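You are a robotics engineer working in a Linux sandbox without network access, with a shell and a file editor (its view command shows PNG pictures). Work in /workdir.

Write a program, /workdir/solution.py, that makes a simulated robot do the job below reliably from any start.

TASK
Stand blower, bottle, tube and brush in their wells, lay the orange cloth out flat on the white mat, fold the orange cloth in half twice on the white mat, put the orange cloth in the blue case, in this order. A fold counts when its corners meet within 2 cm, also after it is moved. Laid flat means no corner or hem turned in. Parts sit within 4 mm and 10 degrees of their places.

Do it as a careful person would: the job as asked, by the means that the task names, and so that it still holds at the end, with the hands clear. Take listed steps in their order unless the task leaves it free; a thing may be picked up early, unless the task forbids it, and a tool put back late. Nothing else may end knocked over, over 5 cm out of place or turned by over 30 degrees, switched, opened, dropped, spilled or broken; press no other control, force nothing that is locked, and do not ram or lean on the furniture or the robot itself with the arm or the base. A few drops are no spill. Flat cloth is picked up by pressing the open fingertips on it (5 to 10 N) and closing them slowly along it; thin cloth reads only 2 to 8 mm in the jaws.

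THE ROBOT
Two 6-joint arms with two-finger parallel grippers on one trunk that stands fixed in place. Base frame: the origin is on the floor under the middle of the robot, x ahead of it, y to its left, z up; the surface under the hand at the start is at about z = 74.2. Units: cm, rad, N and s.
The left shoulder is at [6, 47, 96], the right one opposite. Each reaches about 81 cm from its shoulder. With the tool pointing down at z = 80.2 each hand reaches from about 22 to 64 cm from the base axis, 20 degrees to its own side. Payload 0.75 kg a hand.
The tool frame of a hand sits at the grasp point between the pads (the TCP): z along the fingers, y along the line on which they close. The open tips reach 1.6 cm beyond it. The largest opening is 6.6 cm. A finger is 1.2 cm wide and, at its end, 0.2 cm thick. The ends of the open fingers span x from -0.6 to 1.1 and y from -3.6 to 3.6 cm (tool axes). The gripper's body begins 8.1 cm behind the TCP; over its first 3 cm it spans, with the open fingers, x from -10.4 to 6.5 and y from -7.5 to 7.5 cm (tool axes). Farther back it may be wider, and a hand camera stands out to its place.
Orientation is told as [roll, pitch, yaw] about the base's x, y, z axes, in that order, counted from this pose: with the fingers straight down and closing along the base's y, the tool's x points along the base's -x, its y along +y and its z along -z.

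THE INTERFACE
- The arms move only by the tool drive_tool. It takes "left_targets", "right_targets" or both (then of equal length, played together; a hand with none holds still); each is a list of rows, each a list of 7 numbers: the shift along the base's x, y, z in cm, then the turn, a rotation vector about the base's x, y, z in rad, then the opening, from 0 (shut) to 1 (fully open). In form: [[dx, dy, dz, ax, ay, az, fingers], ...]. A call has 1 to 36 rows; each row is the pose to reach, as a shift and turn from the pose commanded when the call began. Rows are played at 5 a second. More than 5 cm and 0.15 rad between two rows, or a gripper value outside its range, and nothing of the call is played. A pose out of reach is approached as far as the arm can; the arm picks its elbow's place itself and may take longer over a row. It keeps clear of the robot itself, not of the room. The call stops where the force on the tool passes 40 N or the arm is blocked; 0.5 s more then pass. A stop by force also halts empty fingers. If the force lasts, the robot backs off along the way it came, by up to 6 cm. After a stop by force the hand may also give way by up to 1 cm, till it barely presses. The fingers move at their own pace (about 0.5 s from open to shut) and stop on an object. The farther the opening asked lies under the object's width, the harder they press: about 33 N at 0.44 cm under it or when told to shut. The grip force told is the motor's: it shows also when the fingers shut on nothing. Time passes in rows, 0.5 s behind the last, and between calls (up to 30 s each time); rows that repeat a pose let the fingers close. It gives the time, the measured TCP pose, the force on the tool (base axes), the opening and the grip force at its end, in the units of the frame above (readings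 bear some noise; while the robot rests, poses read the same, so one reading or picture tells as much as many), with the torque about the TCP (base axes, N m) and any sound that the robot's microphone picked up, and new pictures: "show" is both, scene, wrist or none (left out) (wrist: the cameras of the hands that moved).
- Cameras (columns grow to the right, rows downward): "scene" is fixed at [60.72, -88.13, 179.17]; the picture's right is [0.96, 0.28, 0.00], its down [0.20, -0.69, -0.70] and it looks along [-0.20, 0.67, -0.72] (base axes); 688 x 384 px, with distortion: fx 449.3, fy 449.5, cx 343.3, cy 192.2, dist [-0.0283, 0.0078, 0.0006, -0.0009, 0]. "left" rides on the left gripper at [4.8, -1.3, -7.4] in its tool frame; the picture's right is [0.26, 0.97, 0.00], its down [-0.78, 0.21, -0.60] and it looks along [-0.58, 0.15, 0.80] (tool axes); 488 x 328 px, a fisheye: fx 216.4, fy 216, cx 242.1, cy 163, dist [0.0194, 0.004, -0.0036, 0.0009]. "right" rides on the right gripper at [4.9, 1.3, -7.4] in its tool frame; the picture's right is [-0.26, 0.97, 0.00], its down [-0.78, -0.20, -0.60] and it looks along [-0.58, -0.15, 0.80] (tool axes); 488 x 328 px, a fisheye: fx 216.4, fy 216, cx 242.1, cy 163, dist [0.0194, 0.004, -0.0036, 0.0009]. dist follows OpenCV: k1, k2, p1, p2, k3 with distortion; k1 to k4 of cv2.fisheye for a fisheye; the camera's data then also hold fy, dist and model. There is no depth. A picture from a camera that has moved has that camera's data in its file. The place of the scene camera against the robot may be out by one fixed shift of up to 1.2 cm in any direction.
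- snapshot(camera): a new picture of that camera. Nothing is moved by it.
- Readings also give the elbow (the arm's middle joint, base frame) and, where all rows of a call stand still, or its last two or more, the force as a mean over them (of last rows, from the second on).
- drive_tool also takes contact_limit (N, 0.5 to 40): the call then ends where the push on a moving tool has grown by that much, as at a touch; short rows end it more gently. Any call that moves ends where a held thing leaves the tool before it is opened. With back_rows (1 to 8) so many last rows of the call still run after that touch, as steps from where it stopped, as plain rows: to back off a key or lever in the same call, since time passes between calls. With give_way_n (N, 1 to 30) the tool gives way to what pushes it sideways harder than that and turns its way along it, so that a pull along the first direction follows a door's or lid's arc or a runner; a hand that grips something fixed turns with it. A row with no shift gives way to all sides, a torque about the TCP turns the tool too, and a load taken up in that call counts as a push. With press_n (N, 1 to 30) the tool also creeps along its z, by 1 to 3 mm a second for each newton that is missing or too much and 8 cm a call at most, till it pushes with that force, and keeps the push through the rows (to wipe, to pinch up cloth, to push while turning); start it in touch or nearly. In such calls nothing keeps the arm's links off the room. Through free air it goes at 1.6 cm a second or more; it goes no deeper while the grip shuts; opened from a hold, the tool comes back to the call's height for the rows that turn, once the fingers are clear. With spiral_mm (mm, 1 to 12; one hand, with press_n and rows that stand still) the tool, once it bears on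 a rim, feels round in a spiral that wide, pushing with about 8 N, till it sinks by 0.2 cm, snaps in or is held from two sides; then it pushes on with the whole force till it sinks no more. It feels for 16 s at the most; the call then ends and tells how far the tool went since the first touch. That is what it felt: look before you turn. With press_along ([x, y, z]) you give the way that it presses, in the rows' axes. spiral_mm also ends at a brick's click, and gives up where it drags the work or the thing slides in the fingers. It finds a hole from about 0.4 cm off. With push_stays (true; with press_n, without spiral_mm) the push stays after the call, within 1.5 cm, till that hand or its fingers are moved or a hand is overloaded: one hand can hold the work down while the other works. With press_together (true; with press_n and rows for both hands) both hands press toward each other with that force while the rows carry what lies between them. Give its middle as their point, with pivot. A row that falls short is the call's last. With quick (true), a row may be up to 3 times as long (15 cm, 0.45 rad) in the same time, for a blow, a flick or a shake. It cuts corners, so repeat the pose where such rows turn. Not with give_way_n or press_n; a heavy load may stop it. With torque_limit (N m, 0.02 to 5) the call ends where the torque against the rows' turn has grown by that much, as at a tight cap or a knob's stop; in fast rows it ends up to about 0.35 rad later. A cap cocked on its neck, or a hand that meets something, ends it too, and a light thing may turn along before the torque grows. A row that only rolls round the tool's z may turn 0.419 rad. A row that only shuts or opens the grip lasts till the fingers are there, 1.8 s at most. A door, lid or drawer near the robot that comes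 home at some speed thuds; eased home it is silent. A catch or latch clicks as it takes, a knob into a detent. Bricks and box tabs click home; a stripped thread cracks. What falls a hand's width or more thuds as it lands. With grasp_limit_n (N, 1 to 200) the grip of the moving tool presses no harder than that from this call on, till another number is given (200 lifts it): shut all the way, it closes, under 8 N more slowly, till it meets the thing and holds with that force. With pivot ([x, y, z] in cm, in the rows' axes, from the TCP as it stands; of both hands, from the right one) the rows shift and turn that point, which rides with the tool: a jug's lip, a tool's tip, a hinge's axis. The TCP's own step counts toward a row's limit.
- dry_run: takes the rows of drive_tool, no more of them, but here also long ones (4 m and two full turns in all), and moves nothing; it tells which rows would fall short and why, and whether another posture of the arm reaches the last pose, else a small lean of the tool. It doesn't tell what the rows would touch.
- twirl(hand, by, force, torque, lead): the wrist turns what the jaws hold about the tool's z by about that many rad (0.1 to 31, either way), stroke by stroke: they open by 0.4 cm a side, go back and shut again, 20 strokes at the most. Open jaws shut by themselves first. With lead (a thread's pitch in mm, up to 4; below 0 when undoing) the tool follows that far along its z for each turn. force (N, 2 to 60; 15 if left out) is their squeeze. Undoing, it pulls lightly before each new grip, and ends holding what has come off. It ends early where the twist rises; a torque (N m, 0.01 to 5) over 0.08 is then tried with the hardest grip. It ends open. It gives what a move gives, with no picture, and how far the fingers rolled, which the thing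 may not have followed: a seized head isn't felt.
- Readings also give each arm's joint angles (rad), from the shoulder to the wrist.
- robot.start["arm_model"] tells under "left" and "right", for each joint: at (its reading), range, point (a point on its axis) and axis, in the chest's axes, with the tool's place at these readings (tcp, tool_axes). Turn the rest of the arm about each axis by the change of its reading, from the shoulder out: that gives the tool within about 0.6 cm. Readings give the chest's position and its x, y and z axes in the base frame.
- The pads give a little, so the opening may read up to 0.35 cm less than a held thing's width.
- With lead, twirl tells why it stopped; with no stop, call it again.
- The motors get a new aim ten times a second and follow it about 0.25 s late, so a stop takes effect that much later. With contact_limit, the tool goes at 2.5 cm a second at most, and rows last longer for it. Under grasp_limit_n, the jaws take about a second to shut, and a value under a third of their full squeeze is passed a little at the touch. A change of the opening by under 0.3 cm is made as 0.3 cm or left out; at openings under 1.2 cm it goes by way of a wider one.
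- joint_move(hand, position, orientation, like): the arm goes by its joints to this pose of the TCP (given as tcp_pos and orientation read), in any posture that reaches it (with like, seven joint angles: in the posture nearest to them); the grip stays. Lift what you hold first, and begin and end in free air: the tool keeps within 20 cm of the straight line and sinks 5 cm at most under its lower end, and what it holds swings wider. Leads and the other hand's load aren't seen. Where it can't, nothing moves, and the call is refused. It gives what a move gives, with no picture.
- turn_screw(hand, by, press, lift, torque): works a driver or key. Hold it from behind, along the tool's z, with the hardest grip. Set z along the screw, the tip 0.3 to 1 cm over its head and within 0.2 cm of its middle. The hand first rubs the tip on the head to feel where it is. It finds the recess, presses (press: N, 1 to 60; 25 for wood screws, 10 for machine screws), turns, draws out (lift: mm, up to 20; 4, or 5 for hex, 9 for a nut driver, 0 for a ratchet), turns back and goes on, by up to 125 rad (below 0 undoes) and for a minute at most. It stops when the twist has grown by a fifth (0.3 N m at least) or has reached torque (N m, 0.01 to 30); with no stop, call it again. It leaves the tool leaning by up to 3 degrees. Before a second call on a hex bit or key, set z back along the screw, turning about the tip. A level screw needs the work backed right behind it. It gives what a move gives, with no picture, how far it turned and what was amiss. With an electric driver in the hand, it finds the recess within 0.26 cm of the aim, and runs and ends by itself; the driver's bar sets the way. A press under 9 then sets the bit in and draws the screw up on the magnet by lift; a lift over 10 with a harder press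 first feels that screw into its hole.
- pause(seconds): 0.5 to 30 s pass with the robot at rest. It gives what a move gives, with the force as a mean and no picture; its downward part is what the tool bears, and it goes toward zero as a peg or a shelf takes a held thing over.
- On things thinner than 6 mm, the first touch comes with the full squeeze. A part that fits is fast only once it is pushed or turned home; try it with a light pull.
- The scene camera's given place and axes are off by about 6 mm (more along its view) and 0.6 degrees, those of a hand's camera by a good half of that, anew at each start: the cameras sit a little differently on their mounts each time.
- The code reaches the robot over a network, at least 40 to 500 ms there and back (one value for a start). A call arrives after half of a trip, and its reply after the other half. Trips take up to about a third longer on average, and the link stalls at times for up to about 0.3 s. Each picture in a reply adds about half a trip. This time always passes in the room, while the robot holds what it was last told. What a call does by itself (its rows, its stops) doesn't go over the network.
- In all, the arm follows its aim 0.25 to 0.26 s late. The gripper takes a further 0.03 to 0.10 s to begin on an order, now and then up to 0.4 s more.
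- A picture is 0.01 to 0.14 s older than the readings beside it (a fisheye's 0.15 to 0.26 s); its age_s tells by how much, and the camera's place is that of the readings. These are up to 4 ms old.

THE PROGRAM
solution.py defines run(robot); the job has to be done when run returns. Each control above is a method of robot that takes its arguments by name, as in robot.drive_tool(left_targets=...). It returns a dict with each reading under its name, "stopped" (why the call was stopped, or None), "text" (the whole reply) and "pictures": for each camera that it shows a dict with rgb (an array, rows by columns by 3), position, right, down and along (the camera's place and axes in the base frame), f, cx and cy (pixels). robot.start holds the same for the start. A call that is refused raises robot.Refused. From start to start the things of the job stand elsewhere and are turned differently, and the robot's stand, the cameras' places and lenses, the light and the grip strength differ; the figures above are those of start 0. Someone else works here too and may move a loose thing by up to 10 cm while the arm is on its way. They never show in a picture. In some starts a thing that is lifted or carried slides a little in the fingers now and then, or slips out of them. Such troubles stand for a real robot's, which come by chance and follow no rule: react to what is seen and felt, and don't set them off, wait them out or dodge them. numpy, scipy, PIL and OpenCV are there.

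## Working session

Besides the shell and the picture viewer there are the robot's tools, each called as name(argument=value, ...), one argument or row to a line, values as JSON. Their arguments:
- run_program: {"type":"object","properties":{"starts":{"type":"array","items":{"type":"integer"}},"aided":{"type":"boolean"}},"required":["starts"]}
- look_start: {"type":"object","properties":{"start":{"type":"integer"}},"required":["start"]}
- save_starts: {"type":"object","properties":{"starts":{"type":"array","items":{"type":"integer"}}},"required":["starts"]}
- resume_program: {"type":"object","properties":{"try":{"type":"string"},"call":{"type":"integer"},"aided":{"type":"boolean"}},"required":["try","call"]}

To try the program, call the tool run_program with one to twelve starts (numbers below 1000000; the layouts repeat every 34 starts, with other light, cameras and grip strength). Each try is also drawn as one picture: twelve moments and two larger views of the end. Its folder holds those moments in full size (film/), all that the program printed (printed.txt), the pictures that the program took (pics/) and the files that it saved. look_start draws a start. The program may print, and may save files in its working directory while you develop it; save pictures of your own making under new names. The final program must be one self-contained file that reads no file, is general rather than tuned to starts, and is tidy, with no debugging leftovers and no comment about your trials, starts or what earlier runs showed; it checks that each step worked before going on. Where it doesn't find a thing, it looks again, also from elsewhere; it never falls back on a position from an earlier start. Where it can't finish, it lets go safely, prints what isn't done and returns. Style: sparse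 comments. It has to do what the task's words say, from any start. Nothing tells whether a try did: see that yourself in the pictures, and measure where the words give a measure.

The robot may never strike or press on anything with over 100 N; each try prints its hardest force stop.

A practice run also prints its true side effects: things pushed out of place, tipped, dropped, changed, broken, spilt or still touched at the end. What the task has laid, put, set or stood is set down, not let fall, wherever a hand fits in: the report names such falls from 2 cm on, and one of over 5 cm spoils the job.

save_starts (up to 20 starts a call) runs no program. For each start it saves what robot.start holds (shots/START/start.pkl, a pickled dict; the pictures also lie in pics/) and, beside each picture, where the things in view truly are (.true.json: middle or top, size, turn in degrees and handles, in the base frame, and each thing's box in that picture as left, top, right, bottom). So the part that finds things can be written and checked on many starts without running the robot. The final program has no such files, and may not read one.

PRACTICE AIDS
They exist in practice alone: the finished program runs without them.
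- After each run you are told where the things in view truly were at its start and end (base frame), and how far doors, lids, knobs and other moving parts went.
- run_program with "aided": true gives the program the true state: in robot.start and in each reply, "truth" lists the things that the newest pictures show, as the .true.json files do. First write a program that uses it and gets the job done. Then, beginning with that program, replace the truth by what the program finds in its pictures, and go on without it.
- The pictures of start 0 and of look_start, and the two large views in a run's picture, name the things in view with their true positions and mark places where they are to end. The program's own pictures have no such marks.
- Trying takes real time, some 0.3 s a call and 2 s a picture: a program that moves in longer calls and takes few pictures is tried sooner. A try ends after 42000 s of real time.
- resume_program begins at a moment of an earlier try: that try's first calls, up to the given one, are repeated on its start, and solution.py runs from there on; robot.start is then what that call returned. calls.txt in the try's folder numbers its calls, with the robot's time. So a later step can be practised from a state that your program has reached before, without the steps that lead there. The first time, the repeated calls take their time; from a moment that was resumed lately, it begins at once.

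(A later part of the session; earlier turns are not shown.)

View /workdir/v/a.png

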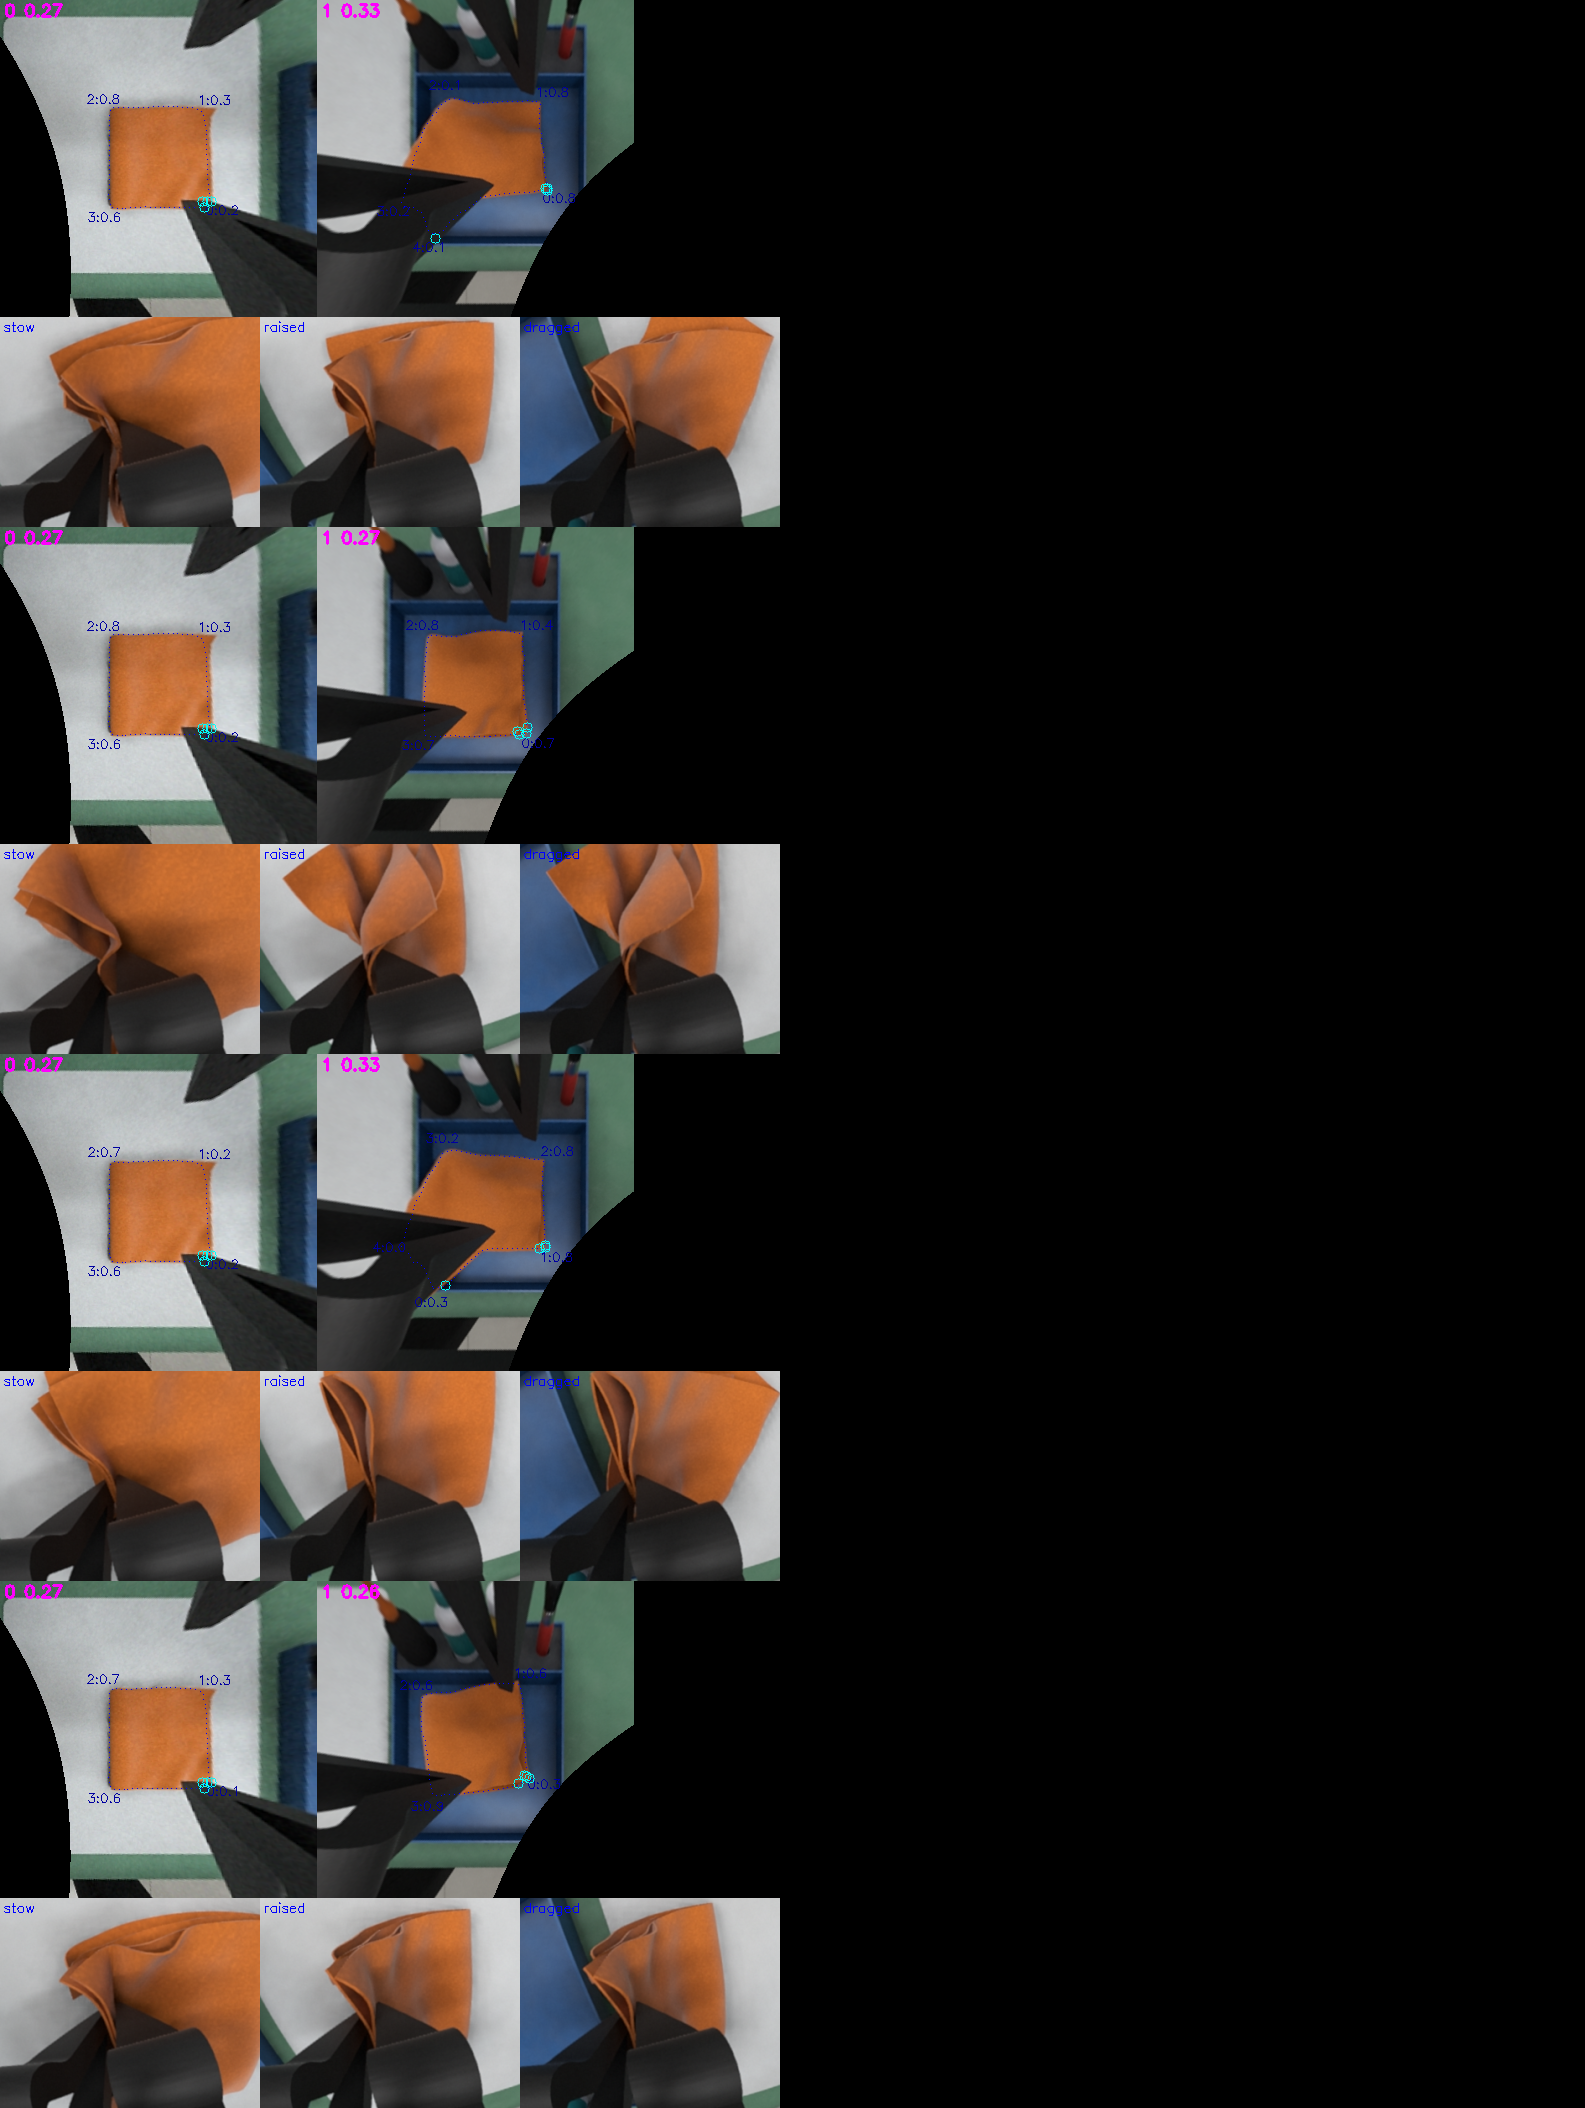

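```bash
cd /workdir; python3 - <<'EOF'
import glob,json,numpy as np
for f in sorted(glob.glob('shots/*/pics/*scene.json'),key=lambda s:int(s.split('/')[1])):
    j=json.load(open(f)); print(f.split('/')[1],np.round(j['position']),round(j.get('f',j.get('fx',0))),end=' | ')
EOF
cat src/b_survey.py; grep -n "def viewpoint" -A32 src/d_items.py; grep -n "def take_turn" -A12 src/d_items.py;  grep -n "def obstacles" -A12 src/d_items.py; grep -n "def hand_gap" -B8 -A12 src/d_items.py
```

```text
0 [ 61. -88. 179.] 449 | 1 [ 38. -21. 183.] 323 | 2 [ 62. -52. 166.] 323 | 3 [ 62. -51. 166.] 333 | 4 [ 47. -93. 229.] 497 | 5 [  57. -104.  163.] 464 | 6 [ 49. -80. 191.] 424 | 7 [ 23. -50. 167.] 325 | 8 [ 45. -77. 142.] 329 | 9 [ 49. -63. 159.] 324 | 10 [ 66. -73. 144.] 332 | 11 [-34.  29. 155.] 497 | 12 [ 52. -68. 157.] 325 | 13 [ 60. -59. 163.] 331 | 14 [-18.  31. 164.] 461 | 15 [ 27. -69. 151.] 346 | 16 [ 60. -83. 187.] 428 | 17 [ 48. -77. 194.] 425 | 18 [ 47. -43. 170.] 350 | 19 [ 57. -52. 164.] 324 | 20 [ 63. -93. 177.] 459 | 21 [ 44. -81. 190.] 435 | 22 [ 53. -78. 194.] 431 | 23 [ 67. -56. 161.] 322 | 24 [ 40. -56. 168.] 304 | 25 [ 43. -50. 170.] 316 | 26 [ 58. -56. 165.] 321 | 27 [ 48. -69. 152.] 314 | 28 [ 60. -95. 175.] 470 | 29 [-21.  32. 163.] 475 | 30 [  40. -108.  218.] 497 | 31 [  63. -106.  159.] 474 | 32 [  37. -101.  167.] 476 | 33 [ 57. -51. 168.] 314 | 

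# ---------------------------------------------------------------- getting to know the workplace

class Cell(Rig):
    """The robot in its workplace, with everything measured against the mat."""

    def __init__(self, robot):
        super().__init__(robot)
        self.mat = None

    def home(self, arm):
        p = arm.shoulder + np.array([25.0, -9.0 * arm.side, 6.0])
        return p, attitude(bearing(p - arm.shoulder))

    def park(self, *arms):
        routes = {}
        for arm in arms:
            p, R = arm.pose
            routes[arm] = [(at_height(p, max(p[2], 92.0)), R), self.home(arm)]
        self.move(routes, step=3.5)

    def radial(self, arm, p, tilt=0.0, roll=0.0):
        return np.asarray(p, float), attitude(bearing(p - arm.shoulder), tilt, roll)

    def find_mat(self):
        start = self.robot.start
        views = [self.scene(start)] + [arm.view(start) for arm in self.arms]
        for lean in (0.0, 0.3, None):
            self.mat = Mat.find(views)
            if self.mat:
                return
            if lean is None:
                raise Trouble("the white mat is not to be seen")
            for arm in self.arms:
                self.go(arm, (self.home(arm)[0] + 6 * UP, attitude(-arm.side * (0.9 - 2 * lean), lean)))
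                views.append(self.look(arm))
            views.append(self.scene())

    def calibration_views(self, arm, plan):
        views = []
        for reach, turn, z, tilt, roll in plan:
            yaw = bearing(self.mat.centre - arm.shoulder) + arm.side * turn
            pose = at_height(arm.shoulder + reach * heading(yaw), z), attitude(yaw, tilt, arm.side * roll)
            try:
                self.go(arm, pose, step=3.5, rest=2)
            except OutOfReach:
                continue
            views.append(self.look(arm))
        return views

    def calibrate(self):
        self.find_mat()
        plans = ([(32, 0.0, 101, 0.05, 0.0), (40, 0.45, 101, -0.25, -1.1), (50, 0.35, 99, 0.0, -1.0), (50, 0.0, 100, -0.3, 0.0),
                  (47, -0.2, 96, 0.0, 0.9), (40, -0.15, 94, 0.4, 0.6), (46, 0.0, 108, 0.35, -0.4)],
                 [(36, 0.2, 104, 0.0, -0.4), (52, 0.1, 97, -0.2, -0.5), (44, -0.1, 99, 0.1, 0.5), (36, -0.1, 96, 0.2, 0.2)])
        self.park(*self.arms)
        for arm in self.arms:
            views = []
            for plan in plans:
                views += self.calibration_views(arm, plan)
                if views and arm.calibrate(views, self.mat) < 0.45:
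                    break
            else:
                raise Trouble(f"the {arm.name} camera does not make out the mat")
            if arm is self.left:
                self.mat = Mat(self.mat.centre[:2] - arm.errors[6:8], self.mat.yaw)
                arm.errors[6:8] = 0
                arm.calibrate(views, self.mat)
            self.park(arm)
        self.calibrate_scene()

    def calibrate_scene(self):
        given = self.scene()
        prior = np.r_[[1.5] * 3, [0.015] * 3]
        x = np.zeros(6)

        def moved(x):
            return given.placed(given.p + x[:3], rot(x[3:]) @ given.R)

        for reach in (14, 6, 3):
            points, pixels, normal = self.mat.edges_in(moved(x), reach)
            x = optimize.least_squares(
                lambda x: np.r_[((moved(x).project(points) - pixels) * normal).sum(1), 0.5 * x / prior],
                x, x_scale=prior, loss="soft_l1", f_scale=reach / 8).x
        view = moved(x)
        self.scene_pose = view.p, view.R
        whites = self.mat.white_in(view)
        if len(whites) > 20:
            self.scene_white = np.median(whites, 0)
45:    def viewpoint(self, arm, target, height, swing=0.0, back=0.25, dip=0.42):
46-        """A pose from which the target shows well clear of the fingers, or None."""
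47-        yaw = bearing(target - arm.shoulder) + swing
48-        for back in np.arange(back, 1.6, 0.1):
49-            R = attitude(yaw, max(np.arctan(back) - dip, -0.15))
50-            pose = at_height(target - back * height * heading(yaw), TABLE_Z + height) - R @ arm.mount[0], R
51-            if arm.reaches(pose) and self.room(pose) > 1:
52-                return pose
53-        return None
54-
55-    def look_at(self, arm, target, height=27.0, swing=0.0):
56-        pose = self.viewpoint(arm, target, height, swing)
57-        if pose is None:
58-            return None
59-        self.take_turn(arm)
60-        self.rise(arm)
61-        self.go(arm, pose, grip=1.0, step=3.5, rest=2)
62-        return self.look(arm)
63-
64-    def lookouts(self, last=None):
65-        """Pictures of the place where a thing was last, then of the whole table."""
66-        places = [] if last is None else [(last, 27, 0.5), (last, 27, -0.5)]
67-        places += [(self.mat.point(x, y), 36, swing) for x, y, swing in (
68-            (12, 34, 0), (8, 24, 0.6), (12, 44, -0.6), (-10, 40, 0), (0, 0, 0), (0, -30, 0), (15, -15, 0.5), (-12, -48, 0))]
69-        for target, height, swing in places:
70-            view = self.look_at(min(self.arms, key=lambda arm: norm(target - arm.shoulder) + 14 * arm.side), target, height, swing)
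71-            if view:
72-                yield view
73-
74-    def note_heap(self, view):
75-        grid = Grid(self.mat.point(0, 30), (24, 30), 1.0)
76-        cloth = ndimage.binary_opening(likeness(grid.draw(view, view.colours(), TABLE_Z + 2))[..., ORANGE] > 0.5, np.ones((4, 4)))
77-        if cloth.sum() > 60:
35:    def take_turn(self, arm):
36-        other = self.left if arm is self.right else self.right
37-        if norm(other.pose[0] - self.home(other)[0]) > 3:
38-            self.park(other)
39-
40-    def rise(self, arm, z=89.0):
41-        p, R = arm.pose
42-        if p[2] < z - 0.5:
43-            self.go(arm, (at_height(p, z), R))
44-
45-    def viewpoint(self, arm, target, height, swing=0.0, back=0.25, dip=0.42):
46-        """A pose from which the target shows well clear of the fingers, or None."""
47-        yaw = bearing(target - arm.shoulder) + swing
143:    def obstacles(self, but=None):
144-        return np.vstack([self.heap] + [item.spheres() for item in self.items if item is not but and item.foot is not None])
145-
146-    @staticmethod
147-    def opening_for(item):
148-        return min(FULL_OPEN, item.width + 2.2)
149-
150-    @staticmethod
151-    def grasp_pose(item, foot, yaw, tilt):
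152-        R = attitude(yaw, tilt)
153-        return foot + item.hold * UP - R @ PAD, R
154-
155-    @staticmethod
5-PAD = np.array([0.26, 0.0, 0.6])
6-HAND_CORNERS = np.array([*itertools.product((-10.4, 6.5), (-7.5, 7.5), (-8.1, -12, -16, -20)), (7.5, 0, -6.5)])
7-
8-
9-class Lost(Trouble):
10-    """A thing is no longer where it was seen or held."""
11-
12-
13:def hand_gap(pose, opening, balls):
14-    """How near the hand comes to balls given as rows of (x, y, z, radius)."""
15-    x, y, z = ((balls[:, :3] - pose[0]) @ pose[1]).T
16-    back, out = TIP[2] - z, np.abs(y) - opening / 2
17-    finger = np.max([np.abs(x - 0.26) - 0.5 - 0.3 * np.clip(back, 0, 6), -out, 0.9 * (out - 0.3 - 0.45 * np.maximum(back, 0)), -back], 0)
18-    body = np.max([x - 6.5, -10.4 - x, np.abs(y) - 7.5, z + 8.1], 0)
19-    camera = norm(np.c_[x - 5.2, y / 1.5, z + 8.5]) - 3
20-    return np.min(np.min([finger, body, camera], 0) - balls[:, 3], initial=9.0)
21-
22-
23-class ItemHands(Cell):
24-    """Finds the items, brings them over to the right hand by way of the mat and stands them in their wells."""
25-
```

```bash
cd /workdir; cat t7.py; cat t5.py | head -20; timeout 500 python3 t7.py | tail -30
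```

```text
from t5 import *
for m in MATS:
    at(m)
    for off in ((0,1),(-1,0)):
        o=O(c.mat.point(*off)); out=[]; t=time.time()
        for k,name in enumerate(('right','far','left','near')):
            for a,b in ((k,(k+1)%4),((k+1)%4,k)):
                h=c.lay_plan(o,o.vertices[a],o.vertices[b])
                if h:
                    h.keep_off(c.obstacles(),min(15,65.5-m[0]) if h.way>0 else -16); out.append(f"{name}({[g.rank for g in h.grips.values()]} w{h.way:.0f} gap {h.gap():.0f} aside {h.aside})")
        G={a:Grip(o.centre+[0,12.9*a.side,0],np.pi/2-a.side*np.pi/2,4.) for a in c.arms}
        p=c.mat.point(*np.clip(c.mat.local(HALF_AT), (-11.5, -1.5), (4, 3.8)))+[.7,-.5,0]
        print(m,off,*out,[c.can_take(a,g) for a,g in G.items()],bool(c.middle_grips(p-[7.4,0,0],p+[7.4,0,0])),round(time.time()-t,1))
from lib import *
c=restore(Job,None,'/workdir/runs/029_start3/packed'); c.misses=0
class O:
    def __init__(s,centre,yaw=0):
        s.centre=centre; s.vertices=[]; s.yw=yaw
        for k in range(4):
            v=object.__new__(Vertex); v.outward=heading(yaw+(k-1.5)*np.pi/2); v.point=centre+21*v.outward; v.angle=np.pi/2
            v.ways=[heading(bearing(v.outward)+a) for a in (2.356,-2.356)]; s.vertices.append(v)
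    def depth(s,p): return [14.9-np.abs((p-s.centre)@rot(UP*s.yw))[:2].max()]
m0=c.mat.centre.copy(); p0=c.case.place.copy(); f0=[i.foot.copy() for i in c.items]
def at(m):
    c.mat=Mat(m,0); d=c.mat.centre-m0; c.case=Case(*(p0+[d[0],d[1],0]))
    for i,f in zip(c.items,f0): i.foot=f+d
MATS=((38.5,1),(38.5,6),(38.5,11),(43.5,1),(43.5,6),(48.5,1),(53.5,1))
if __name__=='__main__':
  for m in MATS:
    at(m)
    for off in ((2,0),(-3,0),(-3,-4),(-3,4)):
        o=O(c.mat.point(*off)); out=[]
        for k,name in enumerate(('right','far','left','near')):Traceback (most recent call last):
  File "/workdir/t7.py", line 12, in <module>
    p=c.mat.point(*np.clip(c.mat.local(HALF_AT), (-11.5, -1.5), (4, 3.8)))+[.7,-.5,0]
                                       ^^^^^^^
NameError: name 'HALF_AT' is not defined
```

```bash
cd /workdir; cat > t7.py <<'EOF'
from t5 import *
for m in MATS:
    at(m)
    for off in ((0,1),(-1,0)):
        o=O(c.mat.point(*off)); out=[]; t=time.time()
        for k,name in enumerate(('right','far','left','near')):
            for a,b in ((k,(k+1)%4),((k+1)%4,k)):
                h=c.lay_plan(o,o.vertices[a],o.vertices[b])
                if h:
                    h.keep_off(c.obstacles(),min(15,65.5-m[0]) if h.way>0 else -16); out.append(f"{name}({[g.rank for g in h.grips.values()]} w{h.way:.0f} gap {h.gap():.1f} end {arms_gap(h.poses(-16,0)):.1f} half {h.half:.1f} aside {h.aside})")
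        G={a:Grip(o.centre+[0,12.9*a.side,0],np.pi/2-a.side*np.pi/2,4.) for a in c.arms}
        print(m,off,*out,[c.can_take(a,g) for a,g in G.items()],round(time.time()-t,1))
EOF
timeout 500 python3 t7.py | tail -30
```

```text
(38.5, 1) (0, 1) right([3, 0] w-1 gap 4.4 end 8.4 half 11.0 aside 0.0) far([0, 1] w1 gap 1.6 end 5.6 half 11.6 aside 0.0) left([0, 3] w-1 gap 3.2 end 7.2 half 11.0 aside 0.0) [True, True] 0.6
(38.5, 1) (-1, 0) right([3, 0] w-1 gap 4.4 end 8.4 half 11.0 aside 0.0) far([0, 1] w1 gap 1.6 end 5.6 half 11.6 aside 0.0) left([0, 3] w-1 gap 3.2 end 7.2 half 11.0 aside 0.0) [True, True] 0.6
(38.5, 6) (0, 1) far([0, 1] w1 gap 1.6 end 5.6 half 11.6 aside 0.0) [True, True] 0.4
(38.5, 6) (-1, 0) far([0, 1] w1 gap 1.6 end 5.6 half 11.6 aside 0.0) [True, True] 0.4
(38.5, 11) (0, 1) far([0, 3] w1 gap 3.4 end 7.4 half 11.0 aside 1.0) [True, True] 0.4
(38.5, 11) (-1, 0) far([1, 0] w1 gap 1.6 end 5.6 half 11.6 aside 2.0) [True, True] 0.4
(43.5, 1) (0, 1) right([0, 1] w-1 gap 1.6 end 5.6 half 11.6 aside 0.0) far([1, 0] w1 gap 1.6 end 5.6 half 11.6 aside 0.0) left([1, 0] w-1 gap 1.6 end 5.6 half 11.6 aside 0.0) near([0, 1] w-1 gap 1.6 end 5.6 half 11.6 aside 0.0) [True, True] 0.9
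(43.5, 1) (-1, 0) right([0, 1] w-1 gap 1.6 end 5.6 half 11.6 aside 0.0) far([0, 1] w1 gap 1.6 end 5.6 half 11.6 aside 0.0) left([1, 0] w-1 gap 1.6 end 5.6 half 11.6 aside 0.0) near([0, 3] w-1 gap 5.1 end 9.1 half 11.0 aside 0.0) [True, True] 1.0
(43.5, 6) (0, 1) right([0, 3] w-1 gap 5.1 end 9.1 half 11.0 aside 0.0) far([1, 0] w1 gap 5.5 end 9.5 half 11.6 aside 1.5) near([1, 0] w-1 gap 5.5 end 9.5 half 11.6 aside 0.0) [True, True] 0.8
(43.5, 6) (-1, 0) right([0, 3] w-1 gap 5.1 end 9.1 half 11.0 aside 0.0) far([1, 0] w1 gap 5.5 end 9.5 half 11.6 aside 1.5) near([1, 0] w-1 gap 5.4 end 9.4 half 11.6 aside 0.0) [True, True] 0.8
(48.5, 1) (0, 1) right([0, 3] w-1 gap 4.5 end 8.5 half 11.0 aside 0.0) far([0, 3] w1 gap 3.2 end 7.2 half 11.0 aside 1.5) left([1, 3] w-1 gap 7.1 end 11.5 half 12.5 aside 0.0) near([0, 1] w-1 gap 5.5 end 9.5 half 11.6 aside 0.0) [True, True] 0.9
(48.5, 1) (-1, 0) right([0, 1] w-1 gap 3.5 end 9.5 half 11.6 aside 0.0) far([0, 3] w1 gap 3.2 end 7.2 half 11.0 aside 1.5) left([1, 0] w-1 gap 5.5 end 9.5 half 11.6 aside 0.0) near([0, 1] w-1 gap 5.5 end 9.5 half 11.6 aside 0.0) [True, True] 0.9
(53.5, 1) (0, 1) near([0, 1] w-1 gap 5.5 end 9.5 half 11.6 aside 0.0) [True, True] 0.6
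(53.5, 1) (-1, 0) right([0, 3] w-1 gap 4.0 end 8.5 half 11.0 aside 0.0) far([3, 3] w1 gap 5.1 end 9.1 half 11.9 aside 1.0) left([3, 3] w-1 gap 7.2 end 11.2 half 11.9 aside 0.0) near([0, 1] w-1 gap 5.5 end 9.5 half 11.6 aside 0.0) [True, True] 0.7
```

```bash
cd /workdir; python3 - <<'EOF'
s=open('src/f_cloth.py').read()
s=s.replace("""arms_gap(self.poses(-16, 0)) - 4,
""","""arms_gap(self.poses(-16, 0)) - 4 * (self.half > 10.5),
""")
s=s.replace("        hang.half -= 2\n","        hang.half -= np.clip((arms_gap(hang.poses(end, 0)) - 1) / 2, 0, 2)\n")
open('src/f_cloth.py','w').write(s)
s=open('src/g_fold.py').read()
s=s[:s.index("    def stow(self, outline):")]+'''    def stow(self, outline):
        """The open edge is turned up against the inner finger, and by it the cloth is drawn in over the case's wall."""
        arm, edge, back = self.right, Edge(outline), self.case.R[:, 1]
        flap, along = ((4.0, 6.2), (4.5, 7.0), (4.2, 5.5))[self.misses % 3]
        width = flap + 1.3
        grip = Grip(edge.loose + along * edge.along + (flap - width / 2) * edge.inward, bearing(edge.inward), width,
                    width / 2 * edge.inward, slope=0.06)
        if not self.can_take(arm, grip):
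            raise OutOfReach("the folded cloth is out of reach")
        self.hover({arm: grip})
        self.pinch({arm: grip}, press=5, squeeze=200, thickness=0.25)
        tell(self, "pinch"); wide(self, "stow", arm)  #D
        pinched = arm.pose
        self.draw({arm: [(arm.tip + 3 * edge.inward + 6 * UP, grip.closing)]}, step=1.2, rest=3, leans={arm: 0.5 * edge.inward})
        view = self.look(arm)
        beneath = [edge.loose + (along + x) * edge.along + y * edge.inward for x in range(2, 7) for y in (1.5, 2, 2.5, 3)]
        tell(self, "raised"); wide(self, "raised", arm); log("  beneath", np.mean(warmth(sample(view.colours(), view.project(beneath))) > WARM))  #D
        if np.mean(warmth(sample(view.colours(), view.project(beneath))) > WARM) > 0.3:
            self.misses += 1
            self.go(arm, (pinched[0] + 0.5 * UP, pinched[1]), step=1)
            self.unpinch({arm: grip})
            tell(self, "back")  #D
            raise Lost("a layer has stayed on the mat")
        rough = Case.guess(self.scene(), self.mat)
        log("  case off", rough and rough.place - self.case.place)  #D
        if rough and norm(rough.centre - self.case.centre) > 2:
            self.place_case(rough)
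        self.cloth_at = self.case.point(0, 0, Case.FLOOR)
        for places, lean in (((-5, 7.5), (0, 8.5), (5, 8), (11, 5.5)), 0.5), (((15, 1.6),), SCOOP):
            self.draw({arm: [(self.case.point(along - 7.5, Case.HALF - way, Case.FLOOR + z), bearing(back)) for way, z in places]},
                      step=1.2, leans={arm: lean * back})
            tell(self, "in"); wide(self, "in", arm)  #D
        self.slip_out(-back, 2)
        tell(self, "STOWED")  #D
'''
open('src/g_fold.py','w').write(s)
EOF
cat > e57.py <<'EOF'
def run(robot):
    e=Exp(robot,'/workdir/runs/029_start3/packed'); V.update(popq()); log('SEEN 0 VARIANT',V)
    def body(c):
        c.case=Case(*c.case.place+[-.2,-.6,0]); c.cloth_at=c.mat.point(-2,-4); c.misses=V.get('m',0)
        for k in range(3):
            o=seen(c,27)
            if V.get('short') and k==0: o.points=o.points-[0,1.6,0]
            try: c.stow(o); break
            except Lost as x: log('LOST',x)
        seen(c,27)
    record(e.c,robot,body)
EOF
./build.sh e57.py;  echo '[{},{"short":1},{}]' > queue.json
```

```text
(no output)
```

resume_program(
  try="100_start3",
  call=451,
  aided=true,
)

```text
start 3: the program ran to its end; ended at 833 s after 34 calls; force stops 0; side effects: none; picture: runs/109_start3/film.png
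truly, at the start (base frame, cm): black air blower middle [65.7, 27.0, 79.4], turned -166.0 degrees; white spray bottle middle [56.9, 35.1, 79.1], turned 154.0 degrees; yellow swab tube middle [44.6, 55.5, 78.2], turned 93.0 degrees; red keyboard brush middle [54.5, 29.1, 78.6], turned -87.0 degrees; orange cloth middle [31.4, 35.8, 75.7], its own corners [[27.6, 35.3, 74.1], [34.2, 29.2, 74.1], [34.2, 30.2, 76.7], [34.9, 48.3, 74.2]], 24% lying open; white mat top [43.5, 6.0, 74.2], turned -90.0 degrees; blue case top [37.0, -27.5, 74.4], turned -90.0 degrees; blue case middle [40.2, -27.5, 75.5], turned -90.0 degrees
truly, at the end (base frame, cm): black air blower middle [51.3, -20.0, 79.8], turned 76.0 degrees; white spray bottle middle [51.5, -26.3, 79.5], turned 95.0 degrees; yellow swab tube middle [51.3, -31.7, 78.6], turned 29.0 degrees; red keyboard brush middle [51.4, -36.7, 79.0], turned -136.0 degrees; orange cloth middle [37.3, -27.4, 75.1], its own corners [[31.5, -35.3, 74.6], [31.7, -35.4, 74.5], [30.9, -33.3, 74.5], [31.7, -34.7, 75.0]], 25% lying open; white mat top [43.5, 6.0, 74.2], turned -90.0 degrees; blue case top [36.7, -28.0, 74.4], turned -90.0 degrees; blue case middle [40.0, -28.0, 75.5], turned -90.0 degrees
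```

resume_program(
  try="100_start3",
  call=451,
  aided=true,
)

```text
start 3: the program ran to its end; ended at 832 s after 34 calls; force stops 0; side effects: none; picture: runs/110_start3/film.png
truly, at the start (base frame, cm): black air blower middle [65.7, 27.0, 79.4], turned -166.0 degrees; white spray bottle middle [56.9, 35.1, 79.1], turned 154.0 degrees; yellow swab tube middle [44.6, 55.5, 78.2], turned 93.0 degrees; red keyboard brush middle [54.5, 29.1, 78.6], turned -87.0 degrees; orange cloth middle [31.4, 35.8, 75.7], its own corners [[27.6, 35.3, 74.1], [34.2, 29.2, 74.1], [34.2, 30.2, 76.7], [34.9, 48.3, 74.2]], 24% lying open; white mat top [43.5, 6.0, 74.2], turned -90.0 degrees; blue case top [37.0, -27.5, 74.4], turned -90.0 degrees; blue case middle [40.2, -27.5, 75.5], turned -90.0 degrees
truly, at the end (base frame, cm): black air blower middle [51.3, -20.0, 79.8], turned 76.0 degrees; white spray bottle middle [51.5, -26.3, 79.5], turned 95.0 degrees; yellow swab tube middle [51.3, -31.7, 78.6], turned 29.0 degrees; red keyboard brush middle [51.4, -36.7, 79.0], turned -136.0 degrees; orange cloth middle [34.9, -24.2, 75.4], its own corners [[31.3, -34.6, 74.5], [31.6, -34.7, 74.5], [22.7, -16.5, 76.0], [31.2, -33.8, 74.8]], 33% lying open; white mat top [43.5, 6.0, 74.2], turned -90.0 degrees; blue case top [36.7, -28.0, 74.4], turned -90.0 degrees; blue case middle [40.0, -28.0, 75.5], turned -90.0 degrees
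```

```bash
cd /workdir; ./last.sh 2
```

```text
runs/109_start3
SEEN 0 VARIANT {}
SEEN 0 780.1 area 226 True (0.27, 76.3) 0:0.11*1 1:0.18 2:0.75 3:0.65
   sides [15.35 14.51 15.1  15.33] [0.92 0.79 0.33 0.37] 0.23 pairs [0.68 1.35 1.07 0.73 1.12 1.39] own [[34.9, -5.5, 74.6], [34.8, -6.1, 74.3], [33.9, -5.1, 74.3], [34.8, -4.
  down [-0.09  0.03  3.53 74.33 10.6 ]
  closing None [(0.35, 24.8)]
  pinch    0:(-7.1 -10.6 2.7) 1:(-6.3 -11.3 1.5) 2:(-7.3 -10.9 0.5) 3:(-7.1 -9.8 2.9) max 2.6 [6.4, 0.35] R (-3.1 -7.8 0.3) top 77.5 [51.3, -20.0]
  raised   0:(-8.3 -7.8 7.1) 1:(-7.2 -8.2 5.3) 2:(-8.1 -8.5 3.8) 3:(-8.3 -7.1 7.2) max 3.7 [6.4, 0.35] R (-4.1 -4.6 5.4) top 82.4 [51.3, -20.0]
  beneath 0.0
  case off [ 0.35  0.02 -0.  ]
  in       0:(-12.6 -36.9 7.6) 1:(-11.6 -37.3 5.9) 2:(-12.3 -36.9 2.9) 3:(-12.6 -36.2 7.6) max 4.8 [6.4, 0.33] R (-8.3 -33.9 6.0) top 83.0 [51.3, -20.0]
  in       0:(-11.9 -41.2 2.2) 1:(-11.0 -41.0 0.7) 2:(-12.6 -39.3 0.8) 3:(-11.9 -40.6 2.5) max 2.5 [6.4, 0.35] R (-7.7 -37.9 1.9) top 78.5 [51.3, -20.0]
  STOWED   0:(-12.0 -41.3 0.4) 1:(-11.8 -41.4 0.3) 2:(-12.6 -39.3 0.3) 3:(-11.8 -40.7 0.8) max 2.2 [6.4, 1.98] R (-7.6 -40.5 9.4) top 77.2 [51.3, -20.0]
SEEN 1 832.4 area 236 True (0.25, 77.2) 0:0.78*1 1:0.75 2:0.52 3:0.74
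   sides [15.38 15.49 15.38 15.42] [0.46 0.62 0.67 0.33] 0.36 pairs [0.24 2.25 1.69 0.75 2.09 0.86] own [[31.5, -35.3, 74.6], [31.7, -35.4, 74.5], [30.9, -33.3, 74.5], [31.7, 

runs/110_start3
SEEN 0 VARIANT {'short': 1}
SEEN 0 780.2 area 225 True (0.27, 76.3) 0:0.15*1 1:0.24 2:0.74 3:0.69
   sides [15.34 14.55 15.09 15.3 ] [0.9  0.81 0.33 0.37] 0.27 pairs [0.68 1.35 1.07 0.73 1.12 1.39] own [[34.9, -5.5, 74.6], [34.8, -6.1, 74.3], [33.9, -5.1, 74.3], [34.8, -4.
  down [ 0.05  0.07  3.54 74.4   7.7 ]
  closing None [(0.4, 6.7)]
  pinch    0:(-7.1 -11.2 2.3) 1:(-6.2 -11.0 2.0) 2:(-9.0 -11.1 0.1) 3:(-7.4 -10.7 2.1) max 3.4 [6.4, 0.4] R (-2.8 -9.4 0.4) top 76.6 [51.3, -20.0]
  raised   0:(-8.5 -7.8 7.1) 1:(-7.4 -7.2 6.9) 2:(-10.2 -10.0 0.2) 3:(-8.7 -7.3 6.8) max 7.8 [6.4, 0.38] R (-3.9 -6.2 5.4) top 81.5 [51.3, -20.0]
  beneath 0.05
  case off [ 0.35  0.02 -0.  ]
  in       0:(-12.6 -35.6 7.2) 1:(-11.8 -35.1 7.1) 2:(-21.2 -19.0 0.4) 3:(-12.9 -35.0 6.9) max 19.9 [6.4, 0.38] R (-8.2 -33.7 6.0) top 81.8 [51.3, -20.0]
  in       0:(-12.2 -40.4 2.4) 1:(-11.4 -39.9 2.6) 2:(-20.8 -22.5 1.8) 3:(-12.5 -39.8 2.3) max 19.9 [6.4, 0.38] R (-7.8 -38.2 1.9) top 77.9 [51.3, -20.0]
  STOWED   0:(-12.2 -40.6 0.3) 1:(-11.9 -40.7 0.3) 2:(-20.8 -22.5 1.8) 3:(-12.3 -39.8 0.6) max 20.3 [6.4, 2.02] R (-7.7 -40.8 9.3) top 77.9 [51.3, -20.0]
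SEEN 1 832.2 area 295 False (0.33, 77.9) 0:0.49 1:0.76*0 2:0.88 3:0.15 4:0.10
   sides [13.34 17.25 17.85 22.75] [-0.1   0.13  1.49  2.93] 1.57 pairs [ 0.32 20.32 19.31  0.86 20.1   1.03] own [[31.3, -34.6, 74.5], [31.6, -34.7, 74.5], [22.7, -16.5, 76.0
```

View /workdir/v/a.png

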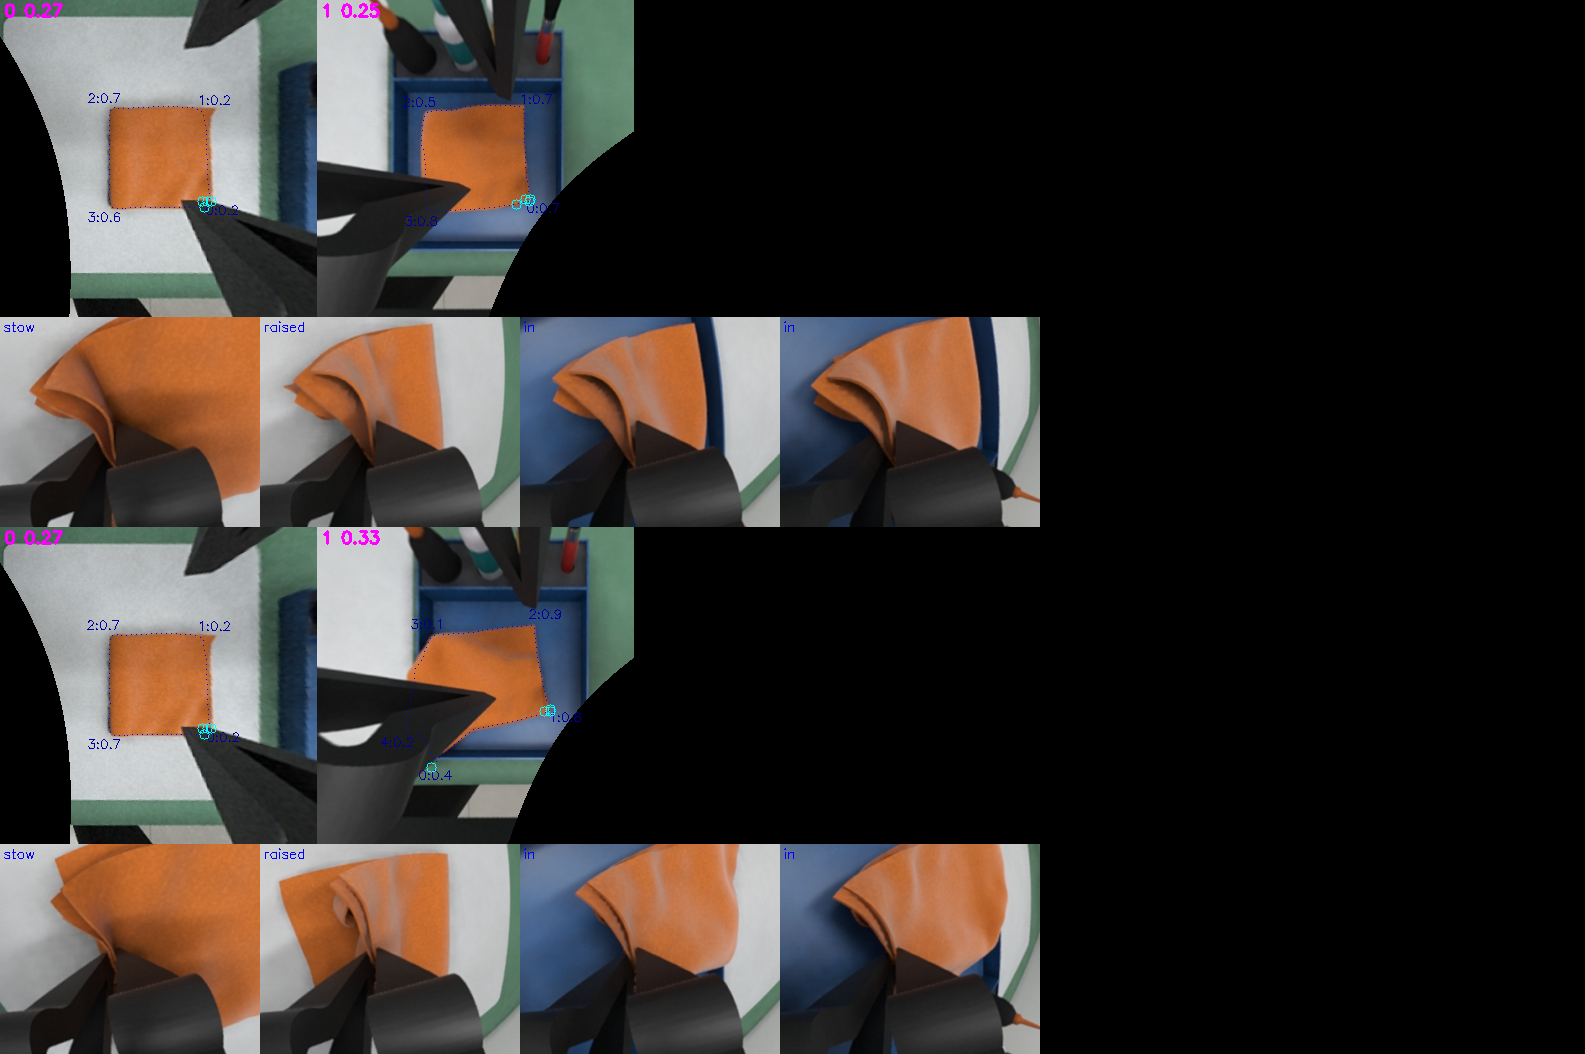

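```bash
cd /workdir; python3 - <<'EOF'
s=open('src/g_fold.py').read()
s=s.replace("beneath = [edge.loose + (along + x) * edge.along + y * edge.inward for x in range(2, 7) for y in (1.5, 2, 2.5, 3)]",
"beneath = [edge.loose + x * edge.along + y * edge.inward for x in range(0, 8) for y in (2.5, 3, 3.5)]")
s=s.replace("for places, lean in (((-5, 7.5), (0, 8.5), (5, 8), (11, 5.5)), 0.5), (((15, 1.6),), SCOOP):",
"for places, lean in ([(-5, 7.5), (0, 8.5), (5, 8), (14.2, 5.5), (15, 1.4)], 0.2), ([(15, 1.4)], SCOOP):")
open('src/g_fold.py','w').write(s)
EOF
sed -i "s/o.points=o.points-\[0,1.6,0\]/V['flap']=2.4/; s/except Lost as x: log('LOST',x)/except Lost as x: log('LOST',x); V.pop('flap',0)/" e57.py
python3 - <<'EOF'
s=open('/workdir/src/g_fold.py').read()
s=s.replace("        width = flap + 1.3\n        grip = Grip(edge.loose","        flap = V.get('flap', flap)  #D\n        width = flap + 1.3\n        grip = Grip(edge.loose")
open('/workdir/src/g_fold.py','w').write(s)
EOF
./build.sh e57.py;  echo '[{},{"short":1},{"m":2}]' > queue.json
```

```text
(no output)
```

resume_program(
  try="100_start3",
  call=451,
  aided=true,
)

```text
start 3: the program ran to its end; ended at 824 s after 28 calls; force stops 0; side effects: none; picture: runs/111_start3/film.png
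truly, at the start (base frame, cm): black air blower middle [65.7, 27.0, 79.4], turned -166.0 degrees; white spray bottle middle [56.9, 35.1, 79.1], turned 154.0 degrees; yellow swab tube middle [44.6, 55.5, 78.2], turned 93.0 degrees; red keyboard brush middle [54.5, 29.1, 78.6], turned -87.0 degrees; orange cloth middle [31.4, 35.8, 75.7], its own corners [[27.6, 35.3, 74.1], [34.2, 29.2, 74.1], [34.2, 30.2, 76.7], [34.9, 48.3, 74.2]], 24% lying open; white mat top [43.5, 6.0, 74.2], turned -90.0 degrees; blue case top [37.0, -27.5, 74.4], turned -90.0 degrees; blue case middle [40.2, -27.5, 75.5], turned -90.0 degrees
truly, at the end (base frame, cm): black air blower middle [51.3, -20.0, 79.8], turned 76.0 degrees; white spray bottle middle [51.5, -26.3, 79.5], turned 95.0 degrees; yellow swab tube middle [51.3, -31.7, 78.6], turned 29.0 degrees; red keyboard brush middle [51.4, -36.7, 79.0], turned -136.0 degrees; orange cloth middle [37.2, -28.0, 75.0], its own corners [[30.8, -35.6, 74.7], [31.1, -35.8, 74.7], [30.4, -34.0, 74.6], [30.7, -34.6, 75.2]], 25% lying open; white mat top [43.5, 6.0, 74.2], turned -90.0 degrees; blue case top [36.7, -28.0, 74.4], turned -90.0 degrees; blue case middle [40.0, -28.0, 75.5], turned -90.0 degrees
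```

resume_program(
  try="100_start3",
  call=451,
  aided=true,
)

```text
start 3: the program ran to its end; ended at 869 s after 55 calls; force stops 0; side effects: none; picture: runs/112_start3/film.png
truly, at the start (base frame, cm): black air blower middle [65.7, 27.0, 79.4], turned -166.0 degrees; white spray bottle middle [56.9, 35.1, 79.1], turned 154.0 degrees; yellow swab tube middle [44.6, 55.5, 78.2], turned 93.0 degrees; red keyboard brush middle [54.5, 29.1, 78.6], turned -87.0 degrees; orange cloth middle [31.4, 35.8, 75.7], its own corners [[27.6, 35.3, 74.1], [34.2, 29.2, 74.1], [34.2, 30.2, 76.7], [34.9, 48.3, 74.2]], 24% lying open; white mat top [43.5, 6.0, 74.2], turned -90.0 degrees; blue case top [37.0, -27.5, 74.4], turned -90.0 degrees; blue case middle [40.2, -27.5, 75.5], turned -90.0 degrees
truly, at the end (base frame, cm): black air blower middle [51.3, -20.0, 79.8], turned 76.0 degrees; white spray bottle middle [51.5, -26.3, 79.5], turned 95.0 degrees; yellow swab tube middle [51.3, -31.7, 78.6], turned 29.0 degrees; red keyboard brush middle [51.4, -36.7, 79.0], turned -136.0 degrees; orange cloth middle [36.7, -28.6, 75.0], its own corners [[31.8, -36.4, 75.4], [32.4, -36.7, 74.7], [30.2, -35.5, 74.5], [32.3, -36.3, 75.8]], 27% lying open; white mat top [43.5, 6.0, 74.2], turned -90.0 degrees; blue case top [36.7, -28.0, 74.4], turned -90.0 degrees; blue case middle [40.0, -28.0, 75.5], turned -90.0 degrees
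```

resume_program(
  try="100_start3",
  call=451,
  aided=true,
)

```text
start 3: the program ran to its end; ended at 824 s after 28 calls; force stops 0; side effects: none; picture: runs/113_start3/film.png
truly, at the start (base frame, cm): black air blower middle [65.7, 27.0, 79.4], turned -166.0 degrees; white spray bottle middle [56.9, 35.1, 79.1], turned 154.0 degrees; yellow swab tube middle [44.6, 55.5, 78.2], turned 93.0 degrees; red keyboard brush middle [54.5, 29.1, 78.6], turned -87.0 degrees; orange cloth middle [31.4, 35.8, 75.7], its own corners [[27.6, 35.3, 74.1], [34.2, 29.2, 74.1], [34.2, 30.2, 76.7], [34.9, 48.3, 74.2]], 24% lying open; white mat top [43.5, 6.0, 74.2], turned -90.0 degrees; blue case top [37.0, -27.5, 74.4], turned -90.0 degrees; blue case middle [40.2, -27.5, 75.5], turned -90.0 degrees
truly, at the end (base frame, cm): black air blower middle [51.3, -20.0, 79.8], turned 76.0 degrees; white spray bottle middle [51.5, -26.3, 79.5], turned 95.0 degrees; yellow swab tube middle [51.3, -31.7, 78.6], turned 29.0 degrees; red keyboard brush middle [51.4, -36.7, 79.0], turned -136.0 degrees; orange cloth middle [36.8, -27.6, 75.0], its own corners [[31.2, -35.5, 75.1], [31.7, -35.3, 74.5], [30.6, -33.7, 74.5], [31.2, -34.8, 75.5]], 25% lying open; white mat top [43.5, 6.0, 74.2], turned -90.0 degrees; blue case top [36.7, -28.0, 74.4], turned -90.0 degrees; blue case middle [40.0, -28.0, 75.5], turned -90.0 degrees
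```

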